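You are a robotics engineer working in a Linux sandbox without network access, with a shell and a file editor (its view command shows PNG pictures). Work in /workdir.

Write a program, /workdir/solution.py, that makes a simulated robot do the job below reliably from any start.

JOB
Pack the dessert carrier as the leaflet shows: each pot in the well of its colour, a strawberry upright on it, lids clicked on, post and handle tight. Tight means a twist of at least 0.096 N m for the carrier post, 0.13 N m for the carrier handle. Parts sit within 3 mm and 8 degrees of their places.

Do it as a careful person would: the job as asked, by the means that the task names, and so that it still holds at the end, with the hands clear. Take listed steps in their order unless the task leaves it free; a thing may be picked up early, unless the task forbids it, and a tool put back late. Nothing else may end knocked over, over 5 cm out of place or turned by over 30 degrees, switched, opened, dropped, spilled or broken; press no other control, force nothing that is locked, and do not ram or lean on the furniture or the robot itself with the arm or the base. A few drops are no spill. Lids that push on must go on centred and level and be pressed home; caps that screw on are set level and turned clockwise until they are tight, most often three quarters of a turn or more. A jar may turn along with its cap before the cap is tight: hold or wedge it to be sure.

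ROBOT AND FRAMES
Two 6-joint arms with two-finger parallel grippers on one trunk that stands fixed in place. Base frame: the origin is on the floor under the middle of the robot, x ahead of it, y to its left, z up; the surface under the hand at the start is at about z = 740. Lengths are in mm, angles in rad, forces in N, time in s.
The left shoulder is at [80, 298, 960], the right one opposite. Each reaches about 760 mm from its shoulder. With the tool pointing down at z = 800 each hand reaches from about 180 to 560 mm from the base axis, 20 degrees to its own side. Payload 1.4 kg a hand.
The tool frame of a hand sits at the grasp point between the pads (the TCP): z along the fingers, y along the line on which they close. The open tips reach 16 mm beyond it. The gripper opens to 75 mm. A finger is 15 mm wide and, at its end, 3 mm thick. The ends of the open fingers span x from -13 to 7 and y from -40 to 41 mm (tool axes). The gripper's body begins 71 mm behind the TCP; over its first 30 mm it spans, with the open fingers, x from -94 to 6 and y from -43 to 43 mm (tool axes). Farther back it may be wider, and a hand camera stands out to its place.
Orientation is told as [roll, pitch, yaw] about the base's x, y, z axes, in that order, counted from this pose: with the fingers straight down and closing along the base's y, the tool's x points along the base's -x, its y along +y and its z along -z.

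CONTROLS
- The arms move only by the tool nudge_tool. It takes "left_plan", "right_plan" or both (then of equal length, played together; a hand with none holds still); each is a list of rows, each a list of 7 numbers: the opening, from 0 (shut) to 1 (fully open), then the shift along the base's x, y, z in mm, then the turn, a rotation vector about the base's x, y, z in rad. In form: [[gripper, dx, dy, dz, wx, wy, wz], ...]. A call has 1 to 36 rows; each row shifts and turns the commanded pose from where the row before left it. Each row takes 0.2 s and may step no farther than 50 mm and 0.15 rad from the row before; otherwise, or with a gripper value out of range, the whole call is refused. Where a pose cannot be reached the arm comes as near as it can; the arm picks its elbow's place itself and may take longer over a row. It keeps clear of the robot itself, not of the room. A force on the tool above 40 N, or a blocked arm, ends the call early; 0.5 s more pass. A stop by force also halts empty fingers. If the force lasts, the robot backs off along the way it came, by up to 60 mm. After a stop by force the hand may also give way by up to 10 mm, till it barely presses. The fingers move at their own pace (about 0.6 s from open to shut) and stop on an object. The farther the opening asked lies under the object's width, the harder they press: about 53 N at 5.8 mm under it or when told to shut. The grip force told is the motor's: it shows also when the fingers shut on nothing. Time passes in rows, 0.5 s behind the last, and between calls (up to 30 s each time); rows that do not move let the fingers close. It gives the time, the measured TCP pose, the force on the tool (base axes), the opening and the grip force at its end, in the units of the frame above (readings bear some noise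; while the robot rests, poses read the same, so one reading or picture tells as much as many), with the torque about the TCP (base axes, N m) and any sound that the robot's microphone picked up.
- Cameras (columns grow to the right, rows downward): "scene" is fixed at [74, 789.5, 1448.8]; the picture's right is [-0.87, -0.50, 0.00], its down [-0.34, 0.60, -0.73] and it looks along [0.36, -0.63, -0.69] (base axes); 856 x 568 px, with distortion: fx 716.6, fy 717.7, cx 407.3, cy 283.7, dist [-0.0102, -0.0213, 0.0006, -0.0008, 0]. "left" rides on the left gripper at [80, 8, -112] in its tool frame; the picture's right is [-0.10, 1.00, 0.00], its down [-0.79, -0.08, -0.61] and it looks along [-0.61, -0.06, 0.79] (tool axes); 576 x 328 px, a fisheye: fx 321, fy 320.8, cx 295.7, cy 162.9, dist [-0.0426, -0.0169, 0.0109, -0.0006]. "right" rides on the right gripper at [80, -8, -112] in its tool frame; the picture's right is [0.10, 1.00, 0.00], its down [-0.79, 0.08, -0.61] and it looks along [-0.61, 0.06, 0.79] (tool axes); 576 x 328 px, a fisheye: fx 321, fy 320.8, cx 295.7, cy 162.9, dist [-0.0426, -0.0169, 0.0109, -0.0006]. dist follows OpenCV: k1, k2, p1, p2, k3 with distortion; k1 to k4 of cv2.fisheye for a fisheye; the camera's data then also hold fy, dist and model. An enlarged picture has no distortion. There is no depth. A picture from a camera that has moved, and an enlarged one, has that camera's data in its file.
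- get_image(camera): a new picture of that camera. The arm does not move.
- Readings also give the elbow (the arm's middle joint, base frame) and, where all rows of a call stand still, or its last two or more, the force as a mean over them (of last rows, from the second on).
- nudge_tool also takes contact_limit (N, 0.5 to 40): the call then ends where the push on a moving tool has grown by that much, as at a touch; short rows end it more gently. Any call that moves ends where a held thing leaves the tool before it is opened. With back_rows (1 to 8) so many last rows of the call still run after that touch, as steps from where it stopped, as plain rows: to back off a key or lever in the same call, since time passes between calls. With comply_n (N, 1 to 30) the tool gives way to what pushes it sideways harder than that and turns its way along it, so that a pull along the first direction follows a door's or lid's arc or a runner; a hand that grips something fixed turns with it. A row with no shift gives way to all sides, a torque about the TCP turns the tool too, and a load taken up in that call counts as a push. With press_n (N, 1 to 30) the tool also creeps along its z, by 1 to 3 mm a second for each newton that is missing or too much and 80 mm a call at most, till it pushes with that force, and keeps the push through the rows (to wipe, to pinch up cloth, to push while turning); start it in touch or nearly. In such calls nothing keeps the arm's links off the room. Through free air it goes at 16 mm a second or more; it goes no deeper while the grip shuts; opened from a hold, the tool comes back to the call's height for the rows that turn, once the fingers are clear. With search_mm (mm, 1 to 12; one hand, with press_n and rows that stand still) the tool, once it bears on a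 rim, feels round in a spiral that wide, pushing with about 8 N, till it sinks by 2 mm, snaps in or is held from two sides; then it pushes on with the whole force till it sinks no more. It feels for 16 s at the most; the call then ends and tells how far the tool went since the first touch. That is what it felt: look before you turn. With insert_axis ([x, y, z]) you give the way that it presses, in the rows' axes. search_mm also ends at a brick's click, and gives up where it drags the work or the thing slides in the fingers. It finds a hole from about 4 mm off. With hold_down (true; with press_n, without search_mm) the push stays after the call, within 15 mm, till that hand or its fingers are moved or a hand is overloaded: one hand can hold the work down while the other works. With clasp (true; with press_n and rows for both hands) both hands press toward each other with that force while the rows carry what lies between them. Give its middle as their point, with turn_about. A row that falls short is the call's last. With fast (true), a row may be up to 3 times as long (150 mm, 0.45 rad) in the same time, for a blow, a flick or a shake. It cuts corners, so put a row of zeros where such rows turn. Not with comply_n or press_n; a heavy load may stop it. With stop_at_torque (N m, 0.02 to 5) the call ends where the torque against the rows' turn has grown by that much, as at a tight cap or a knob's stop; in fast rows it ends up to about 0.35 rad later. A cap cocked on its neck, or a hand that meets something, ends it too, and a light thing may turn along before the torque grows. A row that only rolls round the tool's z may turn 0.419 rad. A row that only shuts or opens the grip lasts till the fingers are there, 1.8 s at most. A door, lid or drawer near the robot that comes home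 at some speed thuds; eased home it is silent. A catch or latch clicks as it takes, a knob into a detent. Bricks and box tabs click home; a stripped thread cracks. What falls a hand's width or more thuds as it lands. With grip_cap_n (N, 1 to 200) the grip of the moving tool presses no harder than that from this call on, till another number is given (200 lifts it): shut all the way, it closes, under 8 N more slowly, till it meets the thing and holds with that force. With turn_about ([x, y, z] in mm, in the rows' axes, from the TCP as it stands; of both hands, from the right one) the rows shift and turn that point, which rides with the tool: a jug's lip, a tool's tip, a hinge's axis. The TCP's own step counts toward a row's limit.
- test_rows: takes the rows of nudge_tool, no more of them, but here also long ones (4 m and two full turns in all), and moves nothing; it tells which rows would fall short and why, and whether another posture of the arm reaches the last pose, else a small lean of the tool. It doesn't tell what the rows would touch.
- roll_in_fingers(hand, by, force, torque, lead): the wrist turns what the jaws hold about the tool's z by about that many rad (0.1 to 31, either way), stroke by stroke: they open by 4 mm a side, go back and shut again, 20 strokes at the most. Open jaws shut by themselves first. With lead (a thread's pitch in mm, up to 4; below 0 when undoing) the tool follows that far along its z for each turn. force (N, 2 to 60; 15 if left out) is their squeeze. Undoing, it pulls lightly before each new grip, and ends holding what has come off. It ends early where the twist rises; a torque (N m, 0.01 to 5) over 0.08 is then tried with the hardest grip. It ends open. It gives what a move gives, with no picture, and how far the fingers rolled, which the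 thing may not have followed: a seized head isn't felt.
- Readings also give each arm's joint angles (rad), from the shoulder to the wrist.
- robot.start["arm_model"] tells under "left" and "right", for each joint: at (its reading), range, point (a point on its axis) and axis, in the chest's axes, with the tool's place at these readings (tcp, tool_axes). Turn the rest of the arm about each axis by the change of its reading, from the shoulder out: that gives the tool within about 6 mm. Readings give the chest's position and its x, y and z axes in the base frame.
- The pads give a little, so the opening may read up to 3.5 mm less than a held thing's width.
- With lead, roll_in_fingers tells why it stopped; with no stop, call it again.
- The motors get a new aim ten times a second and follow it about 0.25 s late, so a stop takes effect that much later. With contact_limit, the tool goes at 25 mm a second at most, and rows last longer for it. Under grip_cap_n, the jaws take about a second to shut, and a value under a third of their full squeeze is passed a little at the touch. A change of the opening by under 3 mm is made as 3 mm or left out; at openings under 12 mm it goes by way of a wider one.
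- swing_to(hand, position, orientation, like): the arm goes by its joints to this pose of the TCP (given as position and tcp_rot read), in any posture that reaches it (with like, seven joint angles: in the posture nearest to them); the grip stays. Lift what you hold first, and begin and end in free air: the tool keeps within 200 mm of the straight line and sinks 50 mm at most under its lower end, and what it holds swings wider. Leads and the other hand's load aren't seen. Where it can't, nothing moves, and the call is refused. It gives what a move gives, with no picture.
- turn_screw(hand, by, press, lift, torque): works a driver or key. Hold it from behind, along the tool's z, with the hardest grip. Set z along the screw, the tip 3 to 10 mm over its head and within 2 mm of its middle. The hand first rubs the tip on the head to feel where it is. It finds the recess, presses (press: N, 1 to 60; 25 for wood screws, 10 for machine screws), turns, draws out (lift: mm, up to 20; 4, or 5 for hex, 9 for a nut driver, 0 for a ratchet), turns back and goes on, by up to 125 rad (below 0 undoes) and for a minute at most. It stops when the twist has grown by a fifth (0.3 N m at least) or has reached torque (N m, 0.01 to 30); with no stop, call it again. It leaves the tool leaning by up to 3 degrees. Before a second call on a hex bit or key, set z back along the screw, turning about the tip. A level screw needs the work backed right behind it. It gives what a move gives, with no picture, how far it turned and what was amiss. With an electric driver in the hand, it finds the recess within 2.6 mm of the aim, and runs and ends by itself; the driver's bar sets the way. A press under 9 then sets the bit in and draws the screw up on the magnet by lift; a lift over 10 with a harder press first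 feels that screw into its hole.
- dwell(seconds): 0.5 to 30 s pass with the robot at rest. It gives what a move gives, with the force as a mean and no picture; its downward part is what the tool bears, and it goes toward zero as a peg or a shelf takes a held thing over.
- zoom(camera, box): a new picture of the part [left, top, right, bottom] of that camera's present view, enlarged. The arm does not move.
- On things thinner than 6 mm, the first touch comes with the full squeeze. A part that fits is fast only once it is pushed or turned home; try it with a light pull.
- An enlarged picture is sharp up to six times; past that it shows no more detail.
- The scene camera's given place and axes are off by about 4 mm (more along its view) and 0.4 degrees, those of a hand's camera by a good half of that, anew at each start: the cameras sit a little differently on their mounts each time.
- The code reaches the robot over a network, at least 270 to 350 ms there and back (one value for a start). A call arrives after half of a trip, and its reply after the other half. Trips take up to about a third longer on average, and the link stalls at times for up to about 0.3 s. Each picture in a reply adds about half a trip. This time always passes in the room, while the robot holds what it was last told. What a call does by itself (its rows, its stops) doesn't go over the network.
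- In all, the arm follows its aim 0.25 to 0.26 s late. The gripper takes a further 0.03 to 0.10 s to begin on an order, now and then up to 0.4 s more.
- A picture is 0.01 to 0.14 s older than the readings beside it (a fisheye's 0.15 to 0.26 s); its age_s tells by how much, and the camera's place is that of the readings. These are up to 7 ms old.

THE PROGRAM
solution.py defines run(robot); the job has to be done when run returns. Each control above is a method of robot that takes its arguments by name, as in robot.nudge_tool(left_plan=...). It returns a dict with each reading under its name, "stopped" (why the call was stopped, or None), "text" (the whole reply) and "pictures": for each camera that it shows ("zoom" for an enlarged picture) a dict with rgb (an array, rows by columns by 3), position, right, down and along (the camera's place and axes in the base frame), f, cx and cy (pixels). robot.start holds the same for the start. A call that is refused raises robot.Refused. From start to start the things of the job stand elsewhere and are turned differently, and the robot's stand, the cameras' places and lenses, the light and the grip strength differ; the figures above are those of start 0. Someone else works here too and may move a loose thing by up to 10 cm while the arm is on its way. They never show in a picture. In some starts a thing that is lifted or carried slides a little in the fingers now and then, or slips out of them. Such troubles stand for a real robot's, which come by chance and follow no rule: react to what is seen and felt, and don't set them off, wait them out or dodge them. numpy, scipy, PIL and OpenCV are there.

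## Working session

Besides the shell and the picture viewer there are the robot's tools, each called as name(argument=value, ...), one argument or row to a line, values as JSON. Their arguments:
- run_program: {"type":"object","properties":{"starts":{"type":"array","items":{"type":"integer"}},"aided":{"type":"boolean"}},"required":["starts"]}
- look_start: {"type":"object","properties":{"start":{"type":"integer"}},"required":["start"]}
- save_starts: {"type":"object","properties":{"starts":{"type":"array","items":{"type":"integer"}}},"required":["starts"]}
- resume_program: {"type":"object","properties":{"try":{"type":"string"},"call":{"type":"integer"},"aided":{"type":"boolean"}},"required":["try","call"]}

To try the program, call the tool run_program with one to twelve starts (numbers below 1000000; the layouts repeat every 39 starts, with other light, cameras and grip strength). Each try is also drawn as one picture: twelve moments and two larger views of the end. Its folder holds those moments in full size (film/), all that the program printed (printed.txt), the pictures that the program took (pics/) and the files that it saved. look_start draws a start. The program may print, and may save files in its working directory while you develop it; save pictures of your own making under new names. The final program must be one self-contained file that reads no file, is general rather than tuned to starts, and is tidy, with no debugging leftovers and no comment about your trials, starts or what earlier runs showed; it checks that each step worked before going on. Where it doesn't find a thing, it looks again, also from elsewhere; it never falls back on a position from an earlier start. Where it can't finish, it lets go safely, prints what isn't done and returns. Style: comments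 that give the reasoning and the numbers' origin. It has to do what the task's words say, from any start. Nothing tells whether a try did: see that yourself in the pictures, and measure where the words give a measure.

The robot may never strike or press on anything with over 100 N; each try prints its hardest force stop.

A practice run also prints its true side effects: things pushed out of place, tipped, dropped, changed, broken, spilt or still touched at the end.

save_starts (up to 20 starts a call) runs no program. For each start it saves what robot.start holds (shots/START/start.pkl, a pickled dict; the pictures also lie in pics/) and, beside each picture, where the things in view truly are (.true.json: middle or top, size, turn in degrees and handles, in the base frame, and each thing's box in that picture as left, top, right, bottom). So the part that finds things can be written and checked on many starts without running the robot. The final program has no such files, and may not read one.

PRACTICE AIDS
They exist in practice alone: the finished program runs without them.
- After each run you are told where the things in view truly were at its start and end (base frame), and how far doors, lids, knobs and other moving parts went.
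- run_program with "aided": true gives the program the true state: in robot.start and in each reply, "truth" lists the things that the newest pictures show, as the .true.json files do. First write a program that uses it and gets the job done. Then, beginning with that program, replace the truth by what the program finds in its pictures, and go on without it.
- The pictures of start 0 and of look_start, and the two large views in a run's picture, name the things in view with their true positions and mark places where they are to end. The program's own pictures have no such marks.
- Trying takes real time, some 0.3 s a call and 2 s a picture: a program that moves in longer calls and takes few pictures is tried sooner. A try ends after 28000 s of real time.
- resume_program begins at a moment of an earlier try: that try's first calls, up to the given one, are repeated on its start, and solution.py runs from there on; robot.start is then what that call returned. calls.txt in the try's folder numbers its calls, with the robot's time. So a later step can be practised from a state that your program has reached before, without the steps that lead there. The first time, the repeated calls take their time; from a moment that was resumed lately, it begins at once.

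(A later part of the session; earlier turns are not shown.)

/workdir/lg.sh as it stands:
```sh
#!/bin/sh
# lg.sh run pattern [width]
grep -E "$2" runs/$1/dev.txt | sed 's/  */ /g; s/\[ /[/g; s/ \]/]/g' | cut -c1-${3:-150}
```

```bash
cd /workdir && ls && wc -l src/*.py && ./lg.sh 028_start22 ' E' 220 | head -60 && echo ---- && ./lg.sh 028_start24 ' E' 220 | head -60
```

```text
__pycache__
an1.py
an2.py
berryC.npy
col1.py
dev.py
dv.py
ed.py
ex1.py
ex10.py
ex11.py
ex12.py
ex2.py
ex3.py
ex4.py
ex5.py
ex6.py
ex7.py
ex8.py
ex9.py
fit0.py
kin.py
layouts.py
lg.sh
log_tail.py
m1.py
m2.py
m3.py
mk.sh
modes.py
p1.py
p2.py
p3.py
p4.py
pics
plot.py
runs
seg.sh
shots
solution.py
src
src_bak14
src_bak15
src_bak16
src_bak17
src_bak18
start0
t1.py
t2.py
t_a.py
t_b3.py
t_bb.py
t_bc.py
t_bd.py
t_be.py
t_board.py
t_bp.py
t_bp2.py
t_cal.py
t_cls.py
t_cmp.py
t_det.py
t_drift.py
t_drift2.py
t_drift3.py
t_fall.py
t_fall2.py
t_far.py
t_fing.py
t_fing2.py
t_fing3.py
t_fing4.py
t_fit.py
t_g.py
t_h.py
t_h2.py
t_h3.py
t_h4.py
t_hand.py
t_held.py
t_hv.py
t_hv2.py
t_k.py
t_keys.py
t_l2.py
t_lay.py
t_lid.py
t_lid2.py
t_meet.py
t_mr.py
t_n.py
t_near.py
t_p3.py
t_pl.py
t_pl2.py
t_play.py
t_play2.py
t_po.py
t_post.py
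t_post2.py
t_prof.py
t_self.py
t_shape.py
t_site.py
t_sl.py
t_sl2.py
t_slip.py
t_stiff.py
t_stop.py
t_survey.py
t_top.py
t_v.py
t_x.py
tools_sheet.py
v
    86 src/a_geom.py
   278 src/b_vision.py
   392 src/c_arm.py
   192 src/d_things.py
   275 src/e_world.py
   529 src/f_hands.py
   321 src/g_job.py
    72 src/h_run.py
  2145 total
58 EXP strawberry 26.3
66 E 28.5>28.3/0.0 27.4>27.4/0.7 26.6>26.6/1.9 | 26.6/0.6 26.6/1.3 26.6/1.8
74 E 28.7>28.4/0.0 27.6>27.4/0.1 26.5>26.7/1.5 | 26.7/1.6 26.7/1.0 26.7/1.4
82 E 28.8>28.7/0.0 27.7>27.4/0.0 26.6>26.7/1.5 | 26.7/1.3 26.7/1.1 26.7/1.0
90 E 29.0>28.7/0.1 27.9>27.6/0.1 26.8>26.7/1.6 | 26.7/1.4 26.7/1.3 26.7/1.8
99 E 28.0>27.9/0.1 26.9>26.9/1.3 26.4>26.3/1.9 | 26.3/2.2 26.3/1.8 26.3/1.6
110 E 26.0>25.1/6.4 27.1>27.2/0.9 26.3>26.5/2.3 | 26.5/1.4 26.5/1.7 26.5/2.2
120 E 27.2>27.2/0.3 26.2>26.5/1.1 25.6>26.0/3.0 | 26.0/3.0 26.0/2.6 26.0/2.5
131 EXP lid 51.2
137 E 51.3>51.2/1.4 50.8>50.5/2.2 | 50.5/1.4 50.5/1.5 50.5/2.1
143 E 51.4>51.2/0.0 50.3>50.5/2.2 | 50.5/2.1 50.5/1.8 50.5/2.0
150 E 51.6>51.7/0.1 50.5>51.0/1.2 49.9>50.3/1.9 | 50.3/3.0 50.3/2.6 50.3/2.6
156 E 51.8>51.5/0.7 50.9>50.7/1.6 | 50.7/1.5 50.7/1.8 50.7/1.3
162 E 51.9>51.7/0.1 50.8>51.0/1.5 | 51.0/1.3 51.0/0.9 51.0/0.7
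170 E 51.0>49.4/4.1 51.7>51.5/0.4 50.7>50.8/1.6 | 50.8/1.4 50.8/1.7 50.8/1.5
177 E 52.2>51.8/0.1 51.1>51.0/0.8 50.3>50.4/2.5 | 50.4/3.1 50.4/2.1 50.4/2.1
----
59 EXP strawberry 26.2
73 E 25.4>24.4/6.6 26.5>26.5/0.5 25.6>26.0/0.1 | 22.3/2.1 22.3/2.1 22.3/1.8
87 E 22.2>21.3/5.9 23.3>23.3/0.1 22.2>22.5/1.6 | 22.5/1.7 22.5/1.4 22.5/1.5
99 E 24.4>24.1/0.1 23.4>23.1/0.7 22.5>22.4/1.5 | 22.4/1.4 22.4/2.0 22.4/1.8
113 E 22.4>21.1/6.2 23.5>23.2/0.2 22.4>22.5/1.0 | 22.5/1.7 22.5/1.3 22.5/1.4
126 E 23.7>23.7/0.1 22.6>22.8/1.4 22.1>22.2/2.3 | 22.2/2.4 22.2/1.6 22.2/1.9
140 E 22.7>22.6/1.1 22.1>22.2/0.1 21.0>21.0/0.2 | 19.0/5.9 19.1/5.2 19.1/6.0
154 E 22.8>22.4/0.1 21.7>21.3/0.0 20.6>21.1/0.1 | 18.7/8.3 19.1/5.7 19.1/5.3
166 EXP lid 49.4
173 E 51.3>51.4/0.0 50.2>50.3/0.7 49.4>49.6/1.5 | 49.6/1.9 49.6/1.7 49.6/2.0
185 E 49.2>48.1/5.6 50.3>50.2/0.8 49.5>49.6/2.0 | 49.6/2.0 49.6/2.1 49.6/2.2
192 E 51.6>51.6/0.0 50.5>51.0/0.0 49.4>49.4/2.5 | 49.4/2.2 49.4/2.2 49.4/2.7
199 E 51.8>51.4/0.0 50.6>50.4/0.4 49.7>49.7/2.3 | 49.7/1.6 49.7/2.1 49.7/1.5
208 E 49.8>48.5/4.6 50.7>50.4/0.1 49.6>49.7/2.1 | 49.7/1.9 49.7/2.2 49.7/1.9
218 E 49.5>48.2/4.9 50.5>50.4/0.5 49.6>49.7/1.6 | 49.7/1.7 49.7/2.0 49.7/1.8
226 E 51.1>51.1/0.1 50.0>50.0/1.1 49.4>49.4/2.8 | 49.4/1.9 49.4/2.4 49.4/2.6
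```

```bash
cd /workdir && cat modes.py && cat lg.sh seg.sh mk.sh log_tail.py
```

```text
import dv,sys
M=eval(sys.argv[1]); T=int(sys.argv[2]) if len(sys.argv)>2 else 2; R=sys.argv[3] if len(sys.argv)>3 else ''
open('/workdir/ex12.py','w').write(f'''

TRIES={T}; RESUME='/workdir/runs/{R}'
MODES={[(dv.start(s)['right_position']+dv.start(s)['left_position'],m) for s,m in M.items()]!r}
def dev_steps(W,S):
    p=np.r_[W.robot.start.get('right_position',[0]*3),W.robot.start.get('left_position',[0]*3)]; mode=next((m for q,m in MODES if norm(p-q)<8),'all')
    if hasattr(W,'dev_last'): S=S[[n for n,_ in S].index(W.dev_last)+1:]; mode=MODES[0][1] if MODES else 'all'
    if mode=='tip':
        def tip():
            t=min(W.loose(BERRY),key=lambda t:norm(t.frame[:2,3]-(299,314))); a=W.arms[0]; W.use(a); a.opening=39
            for yaw in YAWS[::4]:
                for lean in (0.26,-0.3):
                    g=W.hovering(a,t.frame@grasp(GRIPS[BERRY],yaw,lean))
                    if W.roomy(a,g,15): W.travel(a,g); keep('tip',a.look(),t.frame)
        return [S[0],('tip',tip)]
    if mode=='grip':
        def around_it(kind):
            t=min(W.loose(kind),key=lambda t:abs(norm(t.frame[:2,3]-W.arms[int(t.frame[1,3]<0)].root[:2])-370)); a=W.arms[int(t.frame[1,3]<0)]
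            sh=grasps(GRIPS[kind],YAWS); c=W.rate_pick(a,t,t.frame@sh)+LEAN_COSTS[:,None]; g=sh[np.unravel_index(c.argmin(),c.shape)]
            GRIPS[kind]=GRIPS[kind]._replace(force=1); W.take(a,t,g); a.held=None; return a,a.width
        def row(a,w,n=1,**k):
            for j in range(1):
                r=W.robot.nudge_tool(**{{a.name+'_plan':[[w/75,0,0,.1*(-1)**i,0,0,0] for i in range(2*n)] if n else [[w/75,0,0,0,0,0,0]]}},**k); a.read(r)
            return f"{{a.width}}/{{a.squeeze}}"
        def wait(a): a.read(W.robot.dwell(seconds=.5)); return f"{{a.width}}/{{a.squeeze}}"
        def exp(kind):
            a,w=around_it(kind); say('EXP',kind.name,w)
            for rep in range(7):
                row(a,w+8,0,grip_cap_n=200); o=(29.6 if kind is BERRY else 51.3)+.15*rep; out=[]
                for _ in range(10):
                    a.read(W.robot.nudge_tool(**{{a.name+'_plan':[[x/75,0,0,0,0,0,0] for x in (o+4.5,o,o)]}})); out.append(f"{{o:.1f}}>{{a.width}}/{{a.squeeze}}")
                    if 1.5<=a.squeeze<=3.8: break
                    o+=np.clip((a.squeeze-2.6)/2.3,-1.1,1.1)
                say('E',*out[-3:],'|',row(a,0,0,grip_cap_n=1),wait(a),row(a,0,1))
            a.grip(GRIPS[kind].opening); W.move(a,backed(a.tool(),60),16)
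        return [S[0],('e1',lambda:exp(BERRY)),('e2',lambda:exp(LID)),S[-1]]
    if mode[:4]=='drop':
        rng=np.random.default_rng(int(abs(p).sum()*10)); P=list(POTS.values()); rng.shuffle(P); D=[]
        def drop(kind,onbase):
            a=W.fetch(kind); t=a.held; g=raised(a.tool(),40)
            if onbase: g=g.copy(); g[:3,3]=W.base.frame[:3,3]+[*rng.uniform(-60,60,2),g[2,3]-TABLE+25]; g=W.put_poses(t,upright(*g[:2,3],TABLE+100)); g=g[a.room(a.solve(g)).argmax()]
            g=nudged(g,np.r_[0,0,0,rng.uniform(.25,.5)*heading(rng.uniform(0,7))])
            if a.room(a.solve(g))<0: g=raised(a.tool(),40)
            W.travel(a,g); a.held=None; a.opening=OPEN; to=(W.base.frame[:3,3]-g[:3,3])*[1,1,0]; to=to/norm(to)*50
            a.glide(a.line(a.tool(),shifted(a.tool(),to+UP*10))) or a.grip(OPEN); D.append(kind); W.move(a,a.above(a.tool(),960),30)
        def views():
            W.robot.dwell(seconds=10); T={{}}
            for a in W.arms:
                for pl in LOOKOUTS:
                    keep('again',*W.scan(a,[pl]))
                    for t in LOG.L[-1][2].get('truth') or []: T[(t['name'],tuple(t['centre']))]=t
            W.dev_truth=list(T.values())
        def close():
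            for t in W.dev_truth:
                if t.get('tilt',0)>5 and 'handle' not in t['name']:
                    c=np.array(t['centre']); a=min(W.arms,key=lambda a:norm(a.root[:2]-c[:2])); W.use(a); say('FALLEN',t['name'],t['centre'],t['tilt'],t['yaw'])
                    for turn in(-1.2,0,1.2):
                        g=W.eyeing(a,c,turn,1010,0.3)
                        if g is not None: W.travel(a,g); keep('close '+t['name'],a.look(),t)
        kinds=[POST,PACK,P[0],P[1],BERRY,BERRY,LID,LID]; on=rng.permutation(8)<2
        if mode=='drop1': on[:]=0; on[0]=1
        def safe(f,*a):
            def g():
                try: f(*a)
                except Trouble as e: say('TROUBLE',e); [setattr(a,'held',None) for a in W.arms]
            return g
        return [S[0],*[(f'drop {{k}}',safe(drop,K,o)) for k,(K,o) in enumerate(zip(kinds,on))],('views',safe(views)),('close',safe(close))]
    pick={{'lid':lambda n:'find' in n or 'yellow' in n or 'brown' in n,'handle':lambda n:not any(w in n for w in('pot','pack')),'base':lambda n:any(w in n for w in('find','base','post')),'all':lambda n:True,'fruit':lambda n:'find' in n or 'pot' in n,'find':lambda n:'find' in n}}[mode]
    return [s for s in S if pick(s[0]) or 'back' in s[0]]
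''')
#!/bin/sh
# lg.sh run pattern [width]
grep -E "$2" runs/$1/dev.txt | sed 's/  */ /g; s/\[ /[/g; s/ \]/]/g' | cut -c1-${3:-150}
#!/bin/sh
# seg.sh run from to [width]
awk -v a=$2 -v b=$3 '$1>=a && $1<=b' runs/$1/dev.txt | grep -vE "^[0-9]* (travel|aim)" | sed 's/  */ /g; s/\[ /[/g; s/ \]/]/g' | awk '{k=$1" "$2; if(k!=p||$2!="base")print; p=k}' | cut -c1-${4:-130}
#!/bin/sh
cat src/*.py "$@" log_tail.py > solution.py && python3 -m py_compile solution.py && wc -l solution.py


import pickle as _pk, time as _tm, traceback as _tb
np.set_printoptions(linewidth=200,suppress=True,precision=2)
class _Log:
    def __init__(s,r): s._r=r; s.start=r.start; s.Refused=r.Refused; s.L=[('start',{},r.start)]; s.f=open('dev.txt','w'); s.k=open('keep.pkl','wb')
    def __getattr__(s,n):
        f=getattr(s._r,n)
        def g(**k):
            r=f(**k); s.L.append((n,k,{a:b for a,b in r.items() if a not in('pictures','text')}))
            if r.get('stopped'): s.say('STOPPED',n,r['stopped'])
            if r.get('heard'): s.say('SOUND',r['heard'])
            if 'short by' in r.get('text',''): s.say('SHORT',r['text'][r['text'].index('short by')-90:][:120])
            return r
        return g
    def say(s,*a): print(len(s.L)-1,*a,file=s.f,flush=True)
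DEG=np.array([1,1,1,57.3,57.3,57.3])
def keep(tag,v,*more): _pk.dump((f'{len(LOG.L)-1} '+tag,v.arm.name,v.picture,v.q,v.opening,v.arm.mount.copy(),v.arm.errors.copy(),v.arm.table,*more),LOG.k)
_run=run
def run(robot):
    global say,KEEP,LOG
    L=LOG=_Log(robot); say=L.say; KEEP=[]; t=_tm.time()
    if RESUME.endswith('.pkl'):
        def init(s,r):
            s.__dict__.update(restore(RESUME).__dict__)
            for a in s.arms: a.snapped=False; a.aimed=getattr(a,'aimed',a.forward(a.command))
        Packer.__init__=init
    try: _run(L)
    except Exception: say(_tb.format_exc()); print(_tb.format_exc()[-700:])
    finally:
        _pk.dump(L.L,open('log.pkl','wb')); L.k.close(); print('real',round(_tm.time()-t),'cpu',round(_tm.process_time()),'calls',len(L.L),'MB',__import__('resource').getrusage(0).ru_maxrss//1024)

import copyreg as _cr, os as _os
class _P(_pk.Pickler):
    def persistent_id(s,o):
        if o is LOG: return ('robot',)
        if isinstance(o,Kind): return ('kind',_KINDS.index(o))
        if isinstance(o,type) and o.__name__ in globals() and globals()[o.__name__] is o and o.__module__==Kind.__module__: return ('cls',o.__name__)
        if isinstance(o,View): return ('none',)
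class _U(_pk.Unpickler):
    def persistent_load(s,p): return {'robot':lambda:LOG,'kind':lambda:_KINDS[p[1]],'cls':lambda:globals()[p[1]],'none':lambda:None}[p[0]]()
_KINDS=[BASE,POST,PACK,*POTS.values(),BERRY,LID,DISC,LAID_HANDLE,HANDLE]+[k for k in list(globals().values()) if isinstance(k,Kind)]
def checkpoint(W,tag):
    say('CKPT',tag,LOG.L[-1][2].get('t')); W.dev_last=tag
    with open(f'ck_{len(LOG.L)-1}.pkl','wb') as f: _P(f).dump(W)
def restore(path): return _U(open(path,'rb')).load()
```

```bash
cd /workdir && cat src/a_geom.py src/c_arm.py
```

```text
import functools
import itertools
from typing import NamedTuple

import cv2
import numpy as np
from scipy.ndimage import gaussian_filter1d, map_coordinates
from scipy.optimize import least_squares
from scipy.spatial.transform import Rotation

TABLE = 740.0
UP = np.array([0.0, 0.0, 1.0])
DOWN_AXES = np.diag([-1.0, 1.0, -1.0])  # tool axes at roll = pitch = yaw = 0


# ------------------------------------------------------------------ geometry

def rot(vector):
    return cv2.Rodrigues(np.asarray(vector, float))[0]


def rotvec(matrix):
    return Rotation.from_matrix(matrix).as_rotvec()


def pose(position=(0, 0, 0), axes=None):
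    out = np.eye(4)
    out[:3, 3] = position
    if axes is not None:
        out[:3, :3] = axes
    return out


def inv(frame):
    return pose(-frame[:3, :3].T @ frame[:3, 3], frame[:3, :3].T)


def apply(frame, points):
    return np.asarray(points, float) @ frame[:3, :3].T + frame[:3, 3]


def nudged(frame, step):
    """The frame shifted by step[:3] and turned by step[3:] about its own origin, in outer axes."""
    return pose(frame[:3, 3] + step[:3], rot(step[3:]) @ frame[:3, :3])


def shifted(frame, shift):
    return pose(frame[:3, 3] + shift, frame[:3, :3])


def gap(frame, origin):
    """The step that takes origin to frame."""
    return np.r_[frame[:3, 3] - origin[:3, 3], rotvec(frame[:3, :3] @ origin[:3, :3].T)]


def upright(x, y, z=TABLE, yaw=0.0):
    return pose((x, y, z), rot(yaw * UP))


def yaw_of(frame):
    return np.arctan2(frame[1, 0], frame[0, 0])


def hand_axes(yaw, lean=0.0):
    """Tool axes: yaw about the vertical; lean > 0 points the fingers away from the camera."""
    return rot(yaw * UP) @ rot([0, -lean, 0]) @ DOWN_AXES


def wrap(angle, period=2 * np.pi):
    return (angle + period / 2) % period - period / 2


def aligned(frame, like, period):
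    """Of the poses in which a thing looks the same, turned by whole periods (None: by any angle), the nearest to `like`."""
    turn = yaw_of(frame) - yaw_of(like)
    return frame @ upright(0, 0, 0, (wrap(turn, period) if period else 0) - turn)


def norm(vector):
    return np.linalg.norm(vector, axis=-1)


def heading(angle):
    return np.array([np.cos(angle), np.sin(angle), 0.0])


# ---------------------------------------------------------------------- arms

# Link lengths as robot.start["arm_model"] gives them, with all joints at zero.
SHOULDER_OUT, UPPER_ARM, FOREARM, ELBOW_KINK, WRIST = 20.0, 264.0, 252.24, 0.2402, 74.0
TCP_FROM_WRIST = np.array([44.0, 0.0, 166.3])
JOINTS = [0, 1, 3, 4, 5, 6]  # of the seven readings; the third is fixed
YAW, SHOULDER, ELBOW, PITCH, SWING, ROLL = range(6)
STIFFNESS = np.array([80.0, 80.0, 80.0, 10.0, 10.0, 10.0])  # N m/rad, from the sag under a known load
OPEN = 75.0

# The true hand is not where it is read. Its error is modelled by joint offsets, joint sag per N m
# and a shift and tilt of the arm's foot; these are their expected sizes.
ERROR_SPREAD = np.array([0.04] * 6 + [0.004, 0.004, 0.012, 0.012] + [3.0] * 3 + [0.012] * 3)

# A link trails its motor by the joint's play (rad; gravity takes it up in the loaded joints) and by a share
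# of the motor's own lag. Both are fitted to pairs of pictures of the base, taken after moves in opposite ways.
PLAY, GIVE = 1e-3 * np.array([3.0, 0.2, 0, 0.4, 0.7, 0.3]), 0.046

# Friction and play leave a link behind its command by (1, load, way, way * |load|) times these, in rad.
LAG_GUESS = 1e-3 * np.array([[0, 0, 9.3, 0], [0, 0, 10.6, 1.7], [2, 0, 11.5, 0], [0, 0, 11, 0], [0, 0, 11, 0], [0, 0, 9.7, 0]])
LAG_SPREAD = 1e-3 * np.array([[1, 1, 2, 1], [4, 0.6, 4, 0.5], [4, 0.6, 4, 0.5], [3, 3, 4, 3], [3, 3, 4, 3], [2, 1, 4, 1]])


class Trouble(Exception):
    """A step did not work."""


def turns(axis, angles):
    return Rotation.from_rotvec(np.outer(np.ravel(angles), np.eye(3)[axis])).as_matrix().reshape(*np.shape(angles), 3, 3)


def finger(width, side):
    """The corners of a finger's tip, middle and root sections (x from, x to, thickness, z), from its silhouette."""
    sections = ((-4.6, 6.9, 2.9, 15.7), (-26, 6.5, 7.8, -10.5), (-46, 7, 22, -45), (-62, 7, 26, -50), (-66, 7, 26, -66))
    return np.array([[(x, side * (width / 2 + y), z) for x in (back, front) for y in (0.15, thick)]
                     for back, front, thick, z in sections])


def hand_screens(width):
    """What the hand hides from its own camera."""
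    pieces = [Body(np.vstack(finger(width, side)[k:k + n]), ("black", "grey"), count=40)
              for side in (1, -1) for k, n in ((0, 2), (1, 2), (2, 3))]
    return pieces + [Body(rounded_box((51, 56, 20), 1, (-42, 0, -81)), None)]


class Arm:
    """One arm: its kinematics, its calibration and moves that make up for joint friction."""

    def __init__(self, robot, name):
        self.robot, self.name, self.side = robot, name, 1 if name == "right" else -1
        model = robot.start["arm_model"][name]
        self.stops = np.array(model["range"])[JOINTS] + [0.005, -0.005]
        self.limits = self.stops + [0.035, -0.035]
        self.limits[ELBOW, 0] = 0.55  # short of the straight arm, where small steps need great joint moves
        self.root = np.array([*model["point"][0][:2], robot.start["chest position"][2]])
        self.errors, self.sightings = np.zeros(len(ERROR_SPREAD)), []
        self.lags, self.lag_model = [[] for _ in JOINTS], LAG_GUESS.copy()
        self.snapped, self.way, self.bias = False, np.zeros(6), np.zeros(6)
        self.q = self.command = np.array(robot.start[name + "_joint angles"])[JOINTS]
        self.read(robot.start)
        self.aimed = self.forward(self.motors)  # the robot's commanded pose
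        self.opening, self.table, self.held, self.parked = min(self.width, OPEN), None, None, False
        self.mount = inv(self.forward(self.q)) @ camera_pose(robot.start["pictures"][name])

    # -- kinematics

    def forward(self, q):
        """The tool's pose for joint angles, as the robot reckons it."""
        q = np.moveaxis(np.asarray(q, float), -1, 0)
        upper, fore, pitch = q[1], q[1] + q[2] - ELBOW_KINK, q[1] + q[2] + q[3]
        out = SHOULDER_OUT + UPPER_ARM * np.sin(upper) + FOREARM * np.sin(fore) + WRIST * np.sin(pitch)
        up = UPPER_ARM * np.cos(upper) + FOREARM * np.cos(fore) + WRIST * np.cos(pitch)
        yaw = self.side * q[0]
        frame = np.zeros((*np.shape(out), 4, 4))
        frame[..., :3, :3] = (turns(2, yaw) @ turns(1, pitch) @ turns(0, self.side * (q[4] - np.pi / 2))
                              @ turns(2, self.side * q[5]))
        wrist = self.root + np.stack([out * np.cos(yaw), out * np.sin(yaw), up], -1)
        frame[..., :3, 3], frame[..., 3, 3] = wrist + frame[..., :3, :3] @ TCP_FROM_WRIST, 1
        return frame

    def wrist_angles(self, yaw, axes):
        local = turns(2, -yaw) @ axes
        return (np.arctan2(-local[..., 0, 2], -local[..., 2, 2]) + np.pi,
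                np.pi / 2 - self.side * np.arcsin(local[..., 1, 2].clip(-1, 1)),
                self.side * np.arctan2(local[..., 1, 0], local[..., 1, 1]))

    def backward(self, frame):
        x, y, z = np.moveaxis(frame[..., :3, 3] - frame[..., :3, :3] @ TCP_FROM_WRIST - self.root, -1, 0)
        yaw = np.arctan2(y, x)
        pitch, swing, roll = self.wrist_angles(yaw, frame[..., :3, :3])
        out, up = np.hypot(x, y) - SHOULDER_OUT - WRIST * np.sin(pitch), z - WRIST * np.cos(pitch)
        bend = np.arccos(np.clip((out ** 2 + up ** 2 - UPPER_ARM ** 2 - FOREARM ** 2) / (2 * UPPER_ARM * FOREARM), -1, 1))
        upper = np.arctan2(out, up) - np.arctan2(FOREARM * np.sin(bend), UPPER_ARM + FOREARM * np.cos(bend))
        return np.stack([self.side * yaw, upper, bend + ELBOW_KINK, pitch - upper - bend - ELBOW_KINK, swing, roll], -1)

    @staticmethod
    def loads(q):
        """Rough gravity torques (N m) on the joints, for links of about a kilogram each."""
        q = np.moveaxis(np.asarray(q, float), -1, 0)
        pitch = q[1] + q[2] + q[3]
        hand = np.sin(pitch) * (1.0 + 0.6 * np.sin(q[4]))
        elbow = 5.2 * np.sin(q[1] + q[2] - ELBOW_KINK) + hand
        return np.stack([0 * hand, 8.5 * np.sin(q[1]) + elbow, elbow, hand, 0.6 * np.cos(pitch) * np.cos(q[4]), 0 * hand], -1)

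    def bends(self, q, errors):
        return errors[:6] + self.loads(q) * np.r_[0, errors[6:10], 0]

    def foot(self, errors):
        return nudged(pose(self.root), errors[10:]) @ pose(-self.root)

    def tool(self, q=None, errors=None):
        """Where the tool truly is."""
        q, errors = self.q if q is None else q, self.errors if errors is None else errors
        return self.foot(errors) @ self.forward(q + self.bends(q, errors))

    def solve(self, frame):
        """The joint readings at which the tool truly is at frame."""
        true = self.backward(inv(self.foot(self.errors)) @ frame)
        return true - self.bends(true - self.bends(true, self.errors), self.errors)

    def room(self, q):
        """How far the joints are from their limits; negative where a pose is out of reach."""
        return np.minimum(q - self.limits[:, 0], self.limits[:, 1] - q).min(-1)

    def slopes(self, q, point=(0, 0, 0), model=None):
        """Shift of a point of the tool, and the tool's turn, per rad of each joint."""
        frames = (model or self.tool)(q + 1e-5 * np.vstack([np.zeros(6), np.eye(6)])) @ pose(point)
        return np.stack([gap(frame, frames[0]) for frame in frames[1:]], 1) / 1e-5

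    # -- readings and rows

    def read(self, reply):
        """Blend the joint readings (good to 0.8 mrad) with the tool's (0.2 mm, 0.5 mrad)."""
        q = np.array(reply[self.name + "_joint angles"])[JOINTS]
        frame = pose(reply[self.name + "_position"],
                     Rotation.from_euler("xyz", reply[self.name + "_tcp_rot"]).as_matrix() @ DOWN_AXES)
        weight = np.array([4e-3] * 3 + [1.6] * 3)
        slopes = self.slopes(q, model=self.forward) * weight[:, None]
        q = q + np.linalg.solve(slopes.T @ slopes + np.eye(6), slopes.T @ (gap(frame, self.forward(q)) * weight))
        self.motors = q - GIVE * (self.command - q).clip(-0.06, 0.06)
        self.q = self.q.clip(self.motors - PLAY, self.motors + PLAY)
        self.width, self.squeeze = reply[self.name + "_width"], reply[self.name + "_gripper_force"]
        self.force = np.array(reply.get(self.name + "_mean force", reply[self.name + "_force"]))
        self.torque = np.array(reply[self.name + "_torque"])
        self.reply, self.snapped = reply, self.snapped or "snap" in str(reply.get("heard"))

    def send(self, commands, still=2, **options):
        """Command a series of joint angles, one to a row; False if the robot stopped early."""
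        # Rows are steps, so a pose that the robot can't take would leave all the later ones astray.
        path = np.vstack([self.command, commands])
        if self.room(path).min() < min(self.room(self.command), 0) - 0.1 or abs(np.diff(path, axis=0)).max() > 0.8:
            raise Trouble(f"the {self.name} arm can't go that way")
        commands, rows = np.clip(commands, *self.stops.T), []
        for frame in self.forward(commands):
            step = gap(frame, self.aimed)
            for parts in range(int(max(norm(step[:3]) / 49.5, norm(step[3:]) / 0.149)) + 1, 0, -1):
                # The robot rounds each shift to 0.1 mm, which adds up over many rows unless the rest is carried on.
                step = gap(frame, self.aimed) / parts
                rows.append(np.r_[step[:3].round(1), step[3:].round(4)])
                self.aimed = nudged(self.aimed, rows[-1])
        rows = [[self.opening / OPEN, *map(float, row)] for row in rows + [np.zeros(6)] * still]
        self.command = commands[-1]
        for first in range(0, len(rows), 36):
            self.read(self.robot.nudge_tool(**{self.name + "_plan": rows[first:first + 36]}, **options))
            if self.reply["stopped"] or "short by" in self.reply["text"]:
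                self.resync()
                return False
        return True

    def resync(self):
        """After a stop the robot's commanded pose is unknown: give it a known one, where the arm is."""
        reply = self.reply
        self.command, self.way, self.bias = self.q.copy(), np.zeros(6), np.zeros(6)
        frame = self.aimed = self.forward(self.q)
        angles = Rotation.from_matrix(frame[:3, :3] @ DOWN_AXES).as_euler("xyz")
        try:
            self.read(self.robot.swing_to(hand=self.name, position=frame[:3, 3].tolist(), orientation=angles.tolist(),
                                          like=list(reply[self.name + "_joint angles"])))
        except self.robot.Refused:
            pass
        self.reply = reply

    # -- friction

    def lag_terms(self, q, way):
        load = self.loads(q)
        return np.stack([np.ones(6), load, way, way * abs(load)], -1)

    def lag(self, q, way):
        return (self.lag_terms(q, way) * self.lag_model).sum(1)

    def learn_lag(self, moved):
        """Refit the friction of the joints that have just slid to rest in free air."""
        terms = self.lag_terms(self.q, self.way)
        for k in np.flatnonzero(moved):
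            lag = self.command[k] - self.q[k]
            if abs(lag - terms[k] @ self.lag_model[k]) < 0.025:
                self.lags[k] = self.lags[k][-40:] + [np.r_[terms[k] * LAG_SPREAD[k], lag - terms[k] @ LAG_GUESS[k]]]
                data = np.array(self.lags[k]) / 0.003
                change = np.linalg.solve(data[:, :4].T @ data[:, :4] + np.eye(4), data[:, :4].T @ data[:, 4])
                self.lag_model[k] = LAG_GUESS[k] + change * LAG_SPREAD[k]

    def follow(self, path, free=True, extra=0.0, **options):
        """Go through joint angles, each joint's command leading it by its friction, plus `extra`."""
        commands, reached, slid, bias = [], self.q.copy(), np.zeros(6), self.bias
        for q, more in zip(path, np.broadcast_to(extra, np.shape(path))):
            moves = abs(q - reached) > 5e-4
            way = np.where(moves, np.sign(q - reached), self.way)
            slid = np.where(way == self.way, slid, 0) + abs(q - reached) * moves
            # A joint that goes on the way it came keeps, for a while, the lag that it was seen to have.
            bias = np.where(way == self.way, bias, 0) * np.exp(-abs(q - reached) / 0.3)
            self.way, reached = way, np.where(moves, q, reached)
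            # A joint that is to stay is commanded to the middle of its friction, where it sticks best.
            commands.append(reached + self.lag(reached, way * (slid > 0)) + bias * (slid > 0) + more)
        before = self.q
        done = self.send(np.array(commands), **options)
        self.bias = bias * done
        if done:  # each link has been dragged along from where its joint last turned back
            self.q = (reached - self.way * slid).clip(self.motors - PLAY, self.motors + PLAY)
        if done and free:
            self.learn_lag(slid > 0.012)
            seen = (self.command - self.q - self.lag(self.q, self.way)).clip(-0.02, 0.02)
            # Half of a slid joint's lag beyond the model is chance; that of a stuck joint is all real.
            stuck = abs(self.q - before) < 0.0015
            self.bias = np.where(slid > 0, np.where(stuck, np.where(seen * self.way > 0, seen, bias), (seen + bias) / 2), bias)
        return done

    def glide(self, *legs, speed=46.0, **options):
        """Follow lines of joint angles at up to `speed` mm a row, easing in and out of each."""
        steps = [self.q]
        for leg in legs:
            path = np.vstack([steps[-1], leg])
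            frames = self.forward(path)
            turn = Rotation.from_matrix(frames[1:, :3, :3] @ frames[:-1, :3, :3].transpose(0, 2, 1)).magnitude()
            rows = np.r_[0, np.cumsum(np.maximum(norm(np.diff(frames[:, :3, 3], axis=0)) / speed, turn / 0.135) + 1e-9)]
            count = np.arange(int(rows[-1]) + 3 if rows[-1] > 0.01 else 1)
            marks = np.cumsum(np.minimum(np.minimum((count + 1) / 2, (len(count) - count) ** 1.5 / 6), 1))
            steps += list(np.stack([np.interp(marks * rows[-1] / marks[-1], rows, angle) for angle in path.T], 1))
        return self.follow(np.array(steps[1:]), **options)

    # -- moves

    def line(self, start, end):
        """Joint angles along a straight line between two poses of the tool."""
        step = gap(end, start)
        shares = np.linspace(0, 1, int(max(norm(step[:3]) / 8, norm(step[3:]) / 0.05)) + 2)[1:]
        return self.solve(np.array([nudged(start, share * step) for share in shares]))

    def sweep(self, start, end):
        """Joint angles from one posture to another, with the hand kept level in between."""
        shares = np.linspace(0, 1, int(abs(end - start).max() / 0.04) + 2)[1:, None]
        path = start + shares * (end - start)
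        axes = self.forward(path)[:, :3, :3]
        up = np.einsum("nij,nj->ni", axes, (1 - shares) * self.forward(start)[2, :3] + shares * axes[-1, 2])
        axes = Rotation.from_rotvec(np.cross(up / norm(up)[:, None], UP)).as_matrix() @ axes
        pitch, swing, roll = self.wrist_angles(self.side * path[:, YAW], axes)
        path[:, PITCH:] = np.c_[pitch - path[:, SHOULDER] - path[:, ELBOW], swing, roll]
        return path.clip(*(self.limits + [-0.03, 0.03]).T)

    def above(self, frame, height):
        """The pose raised to a height, and drawn in or pushed out until it is within reach."""
        if height <= frame[2, 3]:
            return frame
        out = (frame[:3, 3] - self.root) * [1, 1, 0]
        shifts = [UP * (height - frame[2, 3]) * rise + out / norm(out) * reach
                  for rise in (1, 0.7, 0.4) for reach in sorted(range(-160, 100, 10), key=abs)]
        frames = np.array([shifted(frame, shift) for shift in shifts] + [frame])
        return frames[np.argmax(np.r_[self.room(self.solve(frames))[:-1] > 0, True])]

    def nearest(self, target, point=(0, 0, 0), tilt=0.02, height=0.3):
        """Joint angles that bring a point of the tool to its place at the target pose, moving few joints.

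        The wrist's joints stop more exactly than the great ones, so they do the work as long as the
        tool's attitude stays within `tilt` and the point's height within `height`.
        """
        goal, weight = target @ pose(point), np.array([1, 1, 0.3 / height, 5, 5, 5])
        for joints in ([PITCH, SWING], [PITCH, SWING, ROLL], [SHOULDER, PITCH, SWING], [SHOULDER, PITCH, SWING, ROLL],
                       [YAW, SHOULDER, PITCH, SWING, ROLL], [SHOULDER, ELBOW, PITCH, SWING, ROLL]):
            q = self.q.copy()
            for _ in range(3):
                miss = gap(goal, self.tool(q) @ pose(point))
                q[joints] += np.linalg.lstsq(self.slopes(q, point)[:, joints] * weight[:, None], miss * weight, rcond=None)[0]
            miss = gap(goal, self.tool(q) @ pose(point))
            if (norm(miss[:2]) < 0.3 and abs(miss[2]) < height and norm(miss[3:5]) < tilt and abs(miss[5]) < 0.04
                    and self.room(q) > -0.03):
                return q
        return self.solve(target)

    def settle(self, target, point=(0, 0, 0), within=0.8, tilt=0.02, height=2.5, tries=4):
        """Correct the pose until the point is within so many mm of its place; gives the remaining miss."""
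        for left in range(tries, -1, -1):
            miss = gap(target @ pose(point), self.tool() @ pose(point))
            if left == 0 or (norm(miss[:2]) < within and abs(miss[2]) < height + 0.5 and norm(miss[3:5]) < 1.3 * tilt
                             and abs(miss[5]) < 0.06):
                return miss
            self.glide([self.nearest(target, point, tilt, height)], speed=8)

    def dipped(self, point, height):
        """The joint angles at which the shoulder alone has brought a point of the tool to a height."""
        q = self.q.copy()
        for _ in range(3):
            q[SHOULDER] += (height - apply(self.tool(q), point)[2]) / self.slopes(q, point)[2, SHOULDER]
        return q

    def aim(self, point, goal, within):
        """Steer with the wrist until the shoulder alone will bring a point of the tool down onto a goal.

        Every joint that slides stops a millimetre or so off, so the last move is left to a single one.
        """
        for left in range(6, -1, -1):
            low = self.dipped(point, goal[2])
            miss, slopes = (goal - apply(self.tool(low), point))[:2], self.slopes(low, point)
            say("aim", miss)  # DEV
            if norm(miss) < within * (1.5 if left < 3 else 1) or not left:
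                return
            wrist = slopes[:, [PITCH, SWING]]
            step = np.linalg.solve((wrist - np.outer(slopes[:, SHOULDER], wrist[2] / slopes[2, SHOULDER]))[:2], miss)
            q = self.q.copy()
            q[[PITCH, SWING]] += step * (abs(step) > 0.35 * abs(step).max())
            self.follow([q])

    def dip(self, point, height, force=0.0):
        """Bring a point of the tool to a height with the shoulder alone, or press with a force short of it."""
        q = self.dipped(point, height)
        path = np.linspace(self.q, q, 4)[1:]
        return self.follow(path, not force, np.outer([0, 0.5, 1], self.push(q, force, point)))

    def sunk(self, point, goal):
        """Joint angles that take a point of the tool down to a goal; the wrist steers, so no great joint turns back."""
        q = self.q.copy()
        for _ in range(3):
            miss, slopes = goal - apply(self.tool(q), point), self.slopes(q, point)
            q += np.linalg.solve(slopes, [0, 0, miss[2], 0, 0, 0]) * [0, 1, 1, 1, 0, 0]
            q[[PITCH, SWING]] += np.linalg.solve(slopes[:2, [PITCH, SWING]], miss[:2])
        return q

    def push(self, q, force, point):
        """What to add to a command so that a point of the tool presses down with a force."""
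        return -self.slopes(q, point)[2] / 1000 * force / STIFFNESS

    def grip(self, opening, force=200.0):
        """Move the fingers, pressing with no more than `force`."""
        self.opening = float(np.clip(opening, 0, OPEN))
        self.send([self.command], still=0, grip_cap_n=force)
        for _ in range(6):
            before = self.width
            if abs(self.width - self.opening) < 2:
                break
            self.send([self.command], still=0)
            if abs(self.width - before) < 0.5 and self.squeeze > 0.3 * min(force, 10):
                break

    def rest(self):
        """Take the friction's lead out of the command, so that nothing pulls on what the hand touches."""
        return self.follow([self.q], free=False, still=0)

    # -- the camera

    def look(self):
        picture = self.robot.get_image(camera=self.name)["pictures"][self.name]
        view = View(picture, self.tool() @ self.mount)
        view.arm, view.q, view.opening = self, self.q.copy(), self.width
        self.mask(view)
        self.table = view.classify(self.table).table
        return view

    def mask(self, view):
        view.hidden[:] = 0
        for body in hand_screens(view.opening):
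            outline = view.pixels(apply(inv(self.mount), body.outline(self.mount[:3, 3])[0]))
            cv2.fillPoly(view.hidden, [np.rint(outline).astype(np.int32)], 1)
        view.hidden = cv2.dilate(view.hidden, np.ones((7, 7), np.uint8))

    def calibrate_mount(self, views):
        """Find where the camera sits on the hand from the outline of the open fingers."""
        screens = hand_screens(OPEN)
        edges, rest = [screens[k] for k in (0, 1, 3, 4)], Body(rounded_box((60, 80, 25), 1, (-50, 0, -67)), None)
        for view in views:
            view.hidden[:] = 0
        fit = Fit(lambda x: [(view, inv(nudged(self.mount, x)), edges, edges + [rest]) for view in views],
                  [2.5] * 3 + [0.003] * 3, (12, 6, 3, 2))
        if fit.support > 0.5:
            self.mount = nudged(self.mount, fit.x)
        for view in views:
            self.mask(view)


def camera_pose(picture):
    return pose(picture["position"],
                Rotation.from_matrix(np.array([picture["right"], picture["down"], picture["along"]]).T).as_matrix())
```

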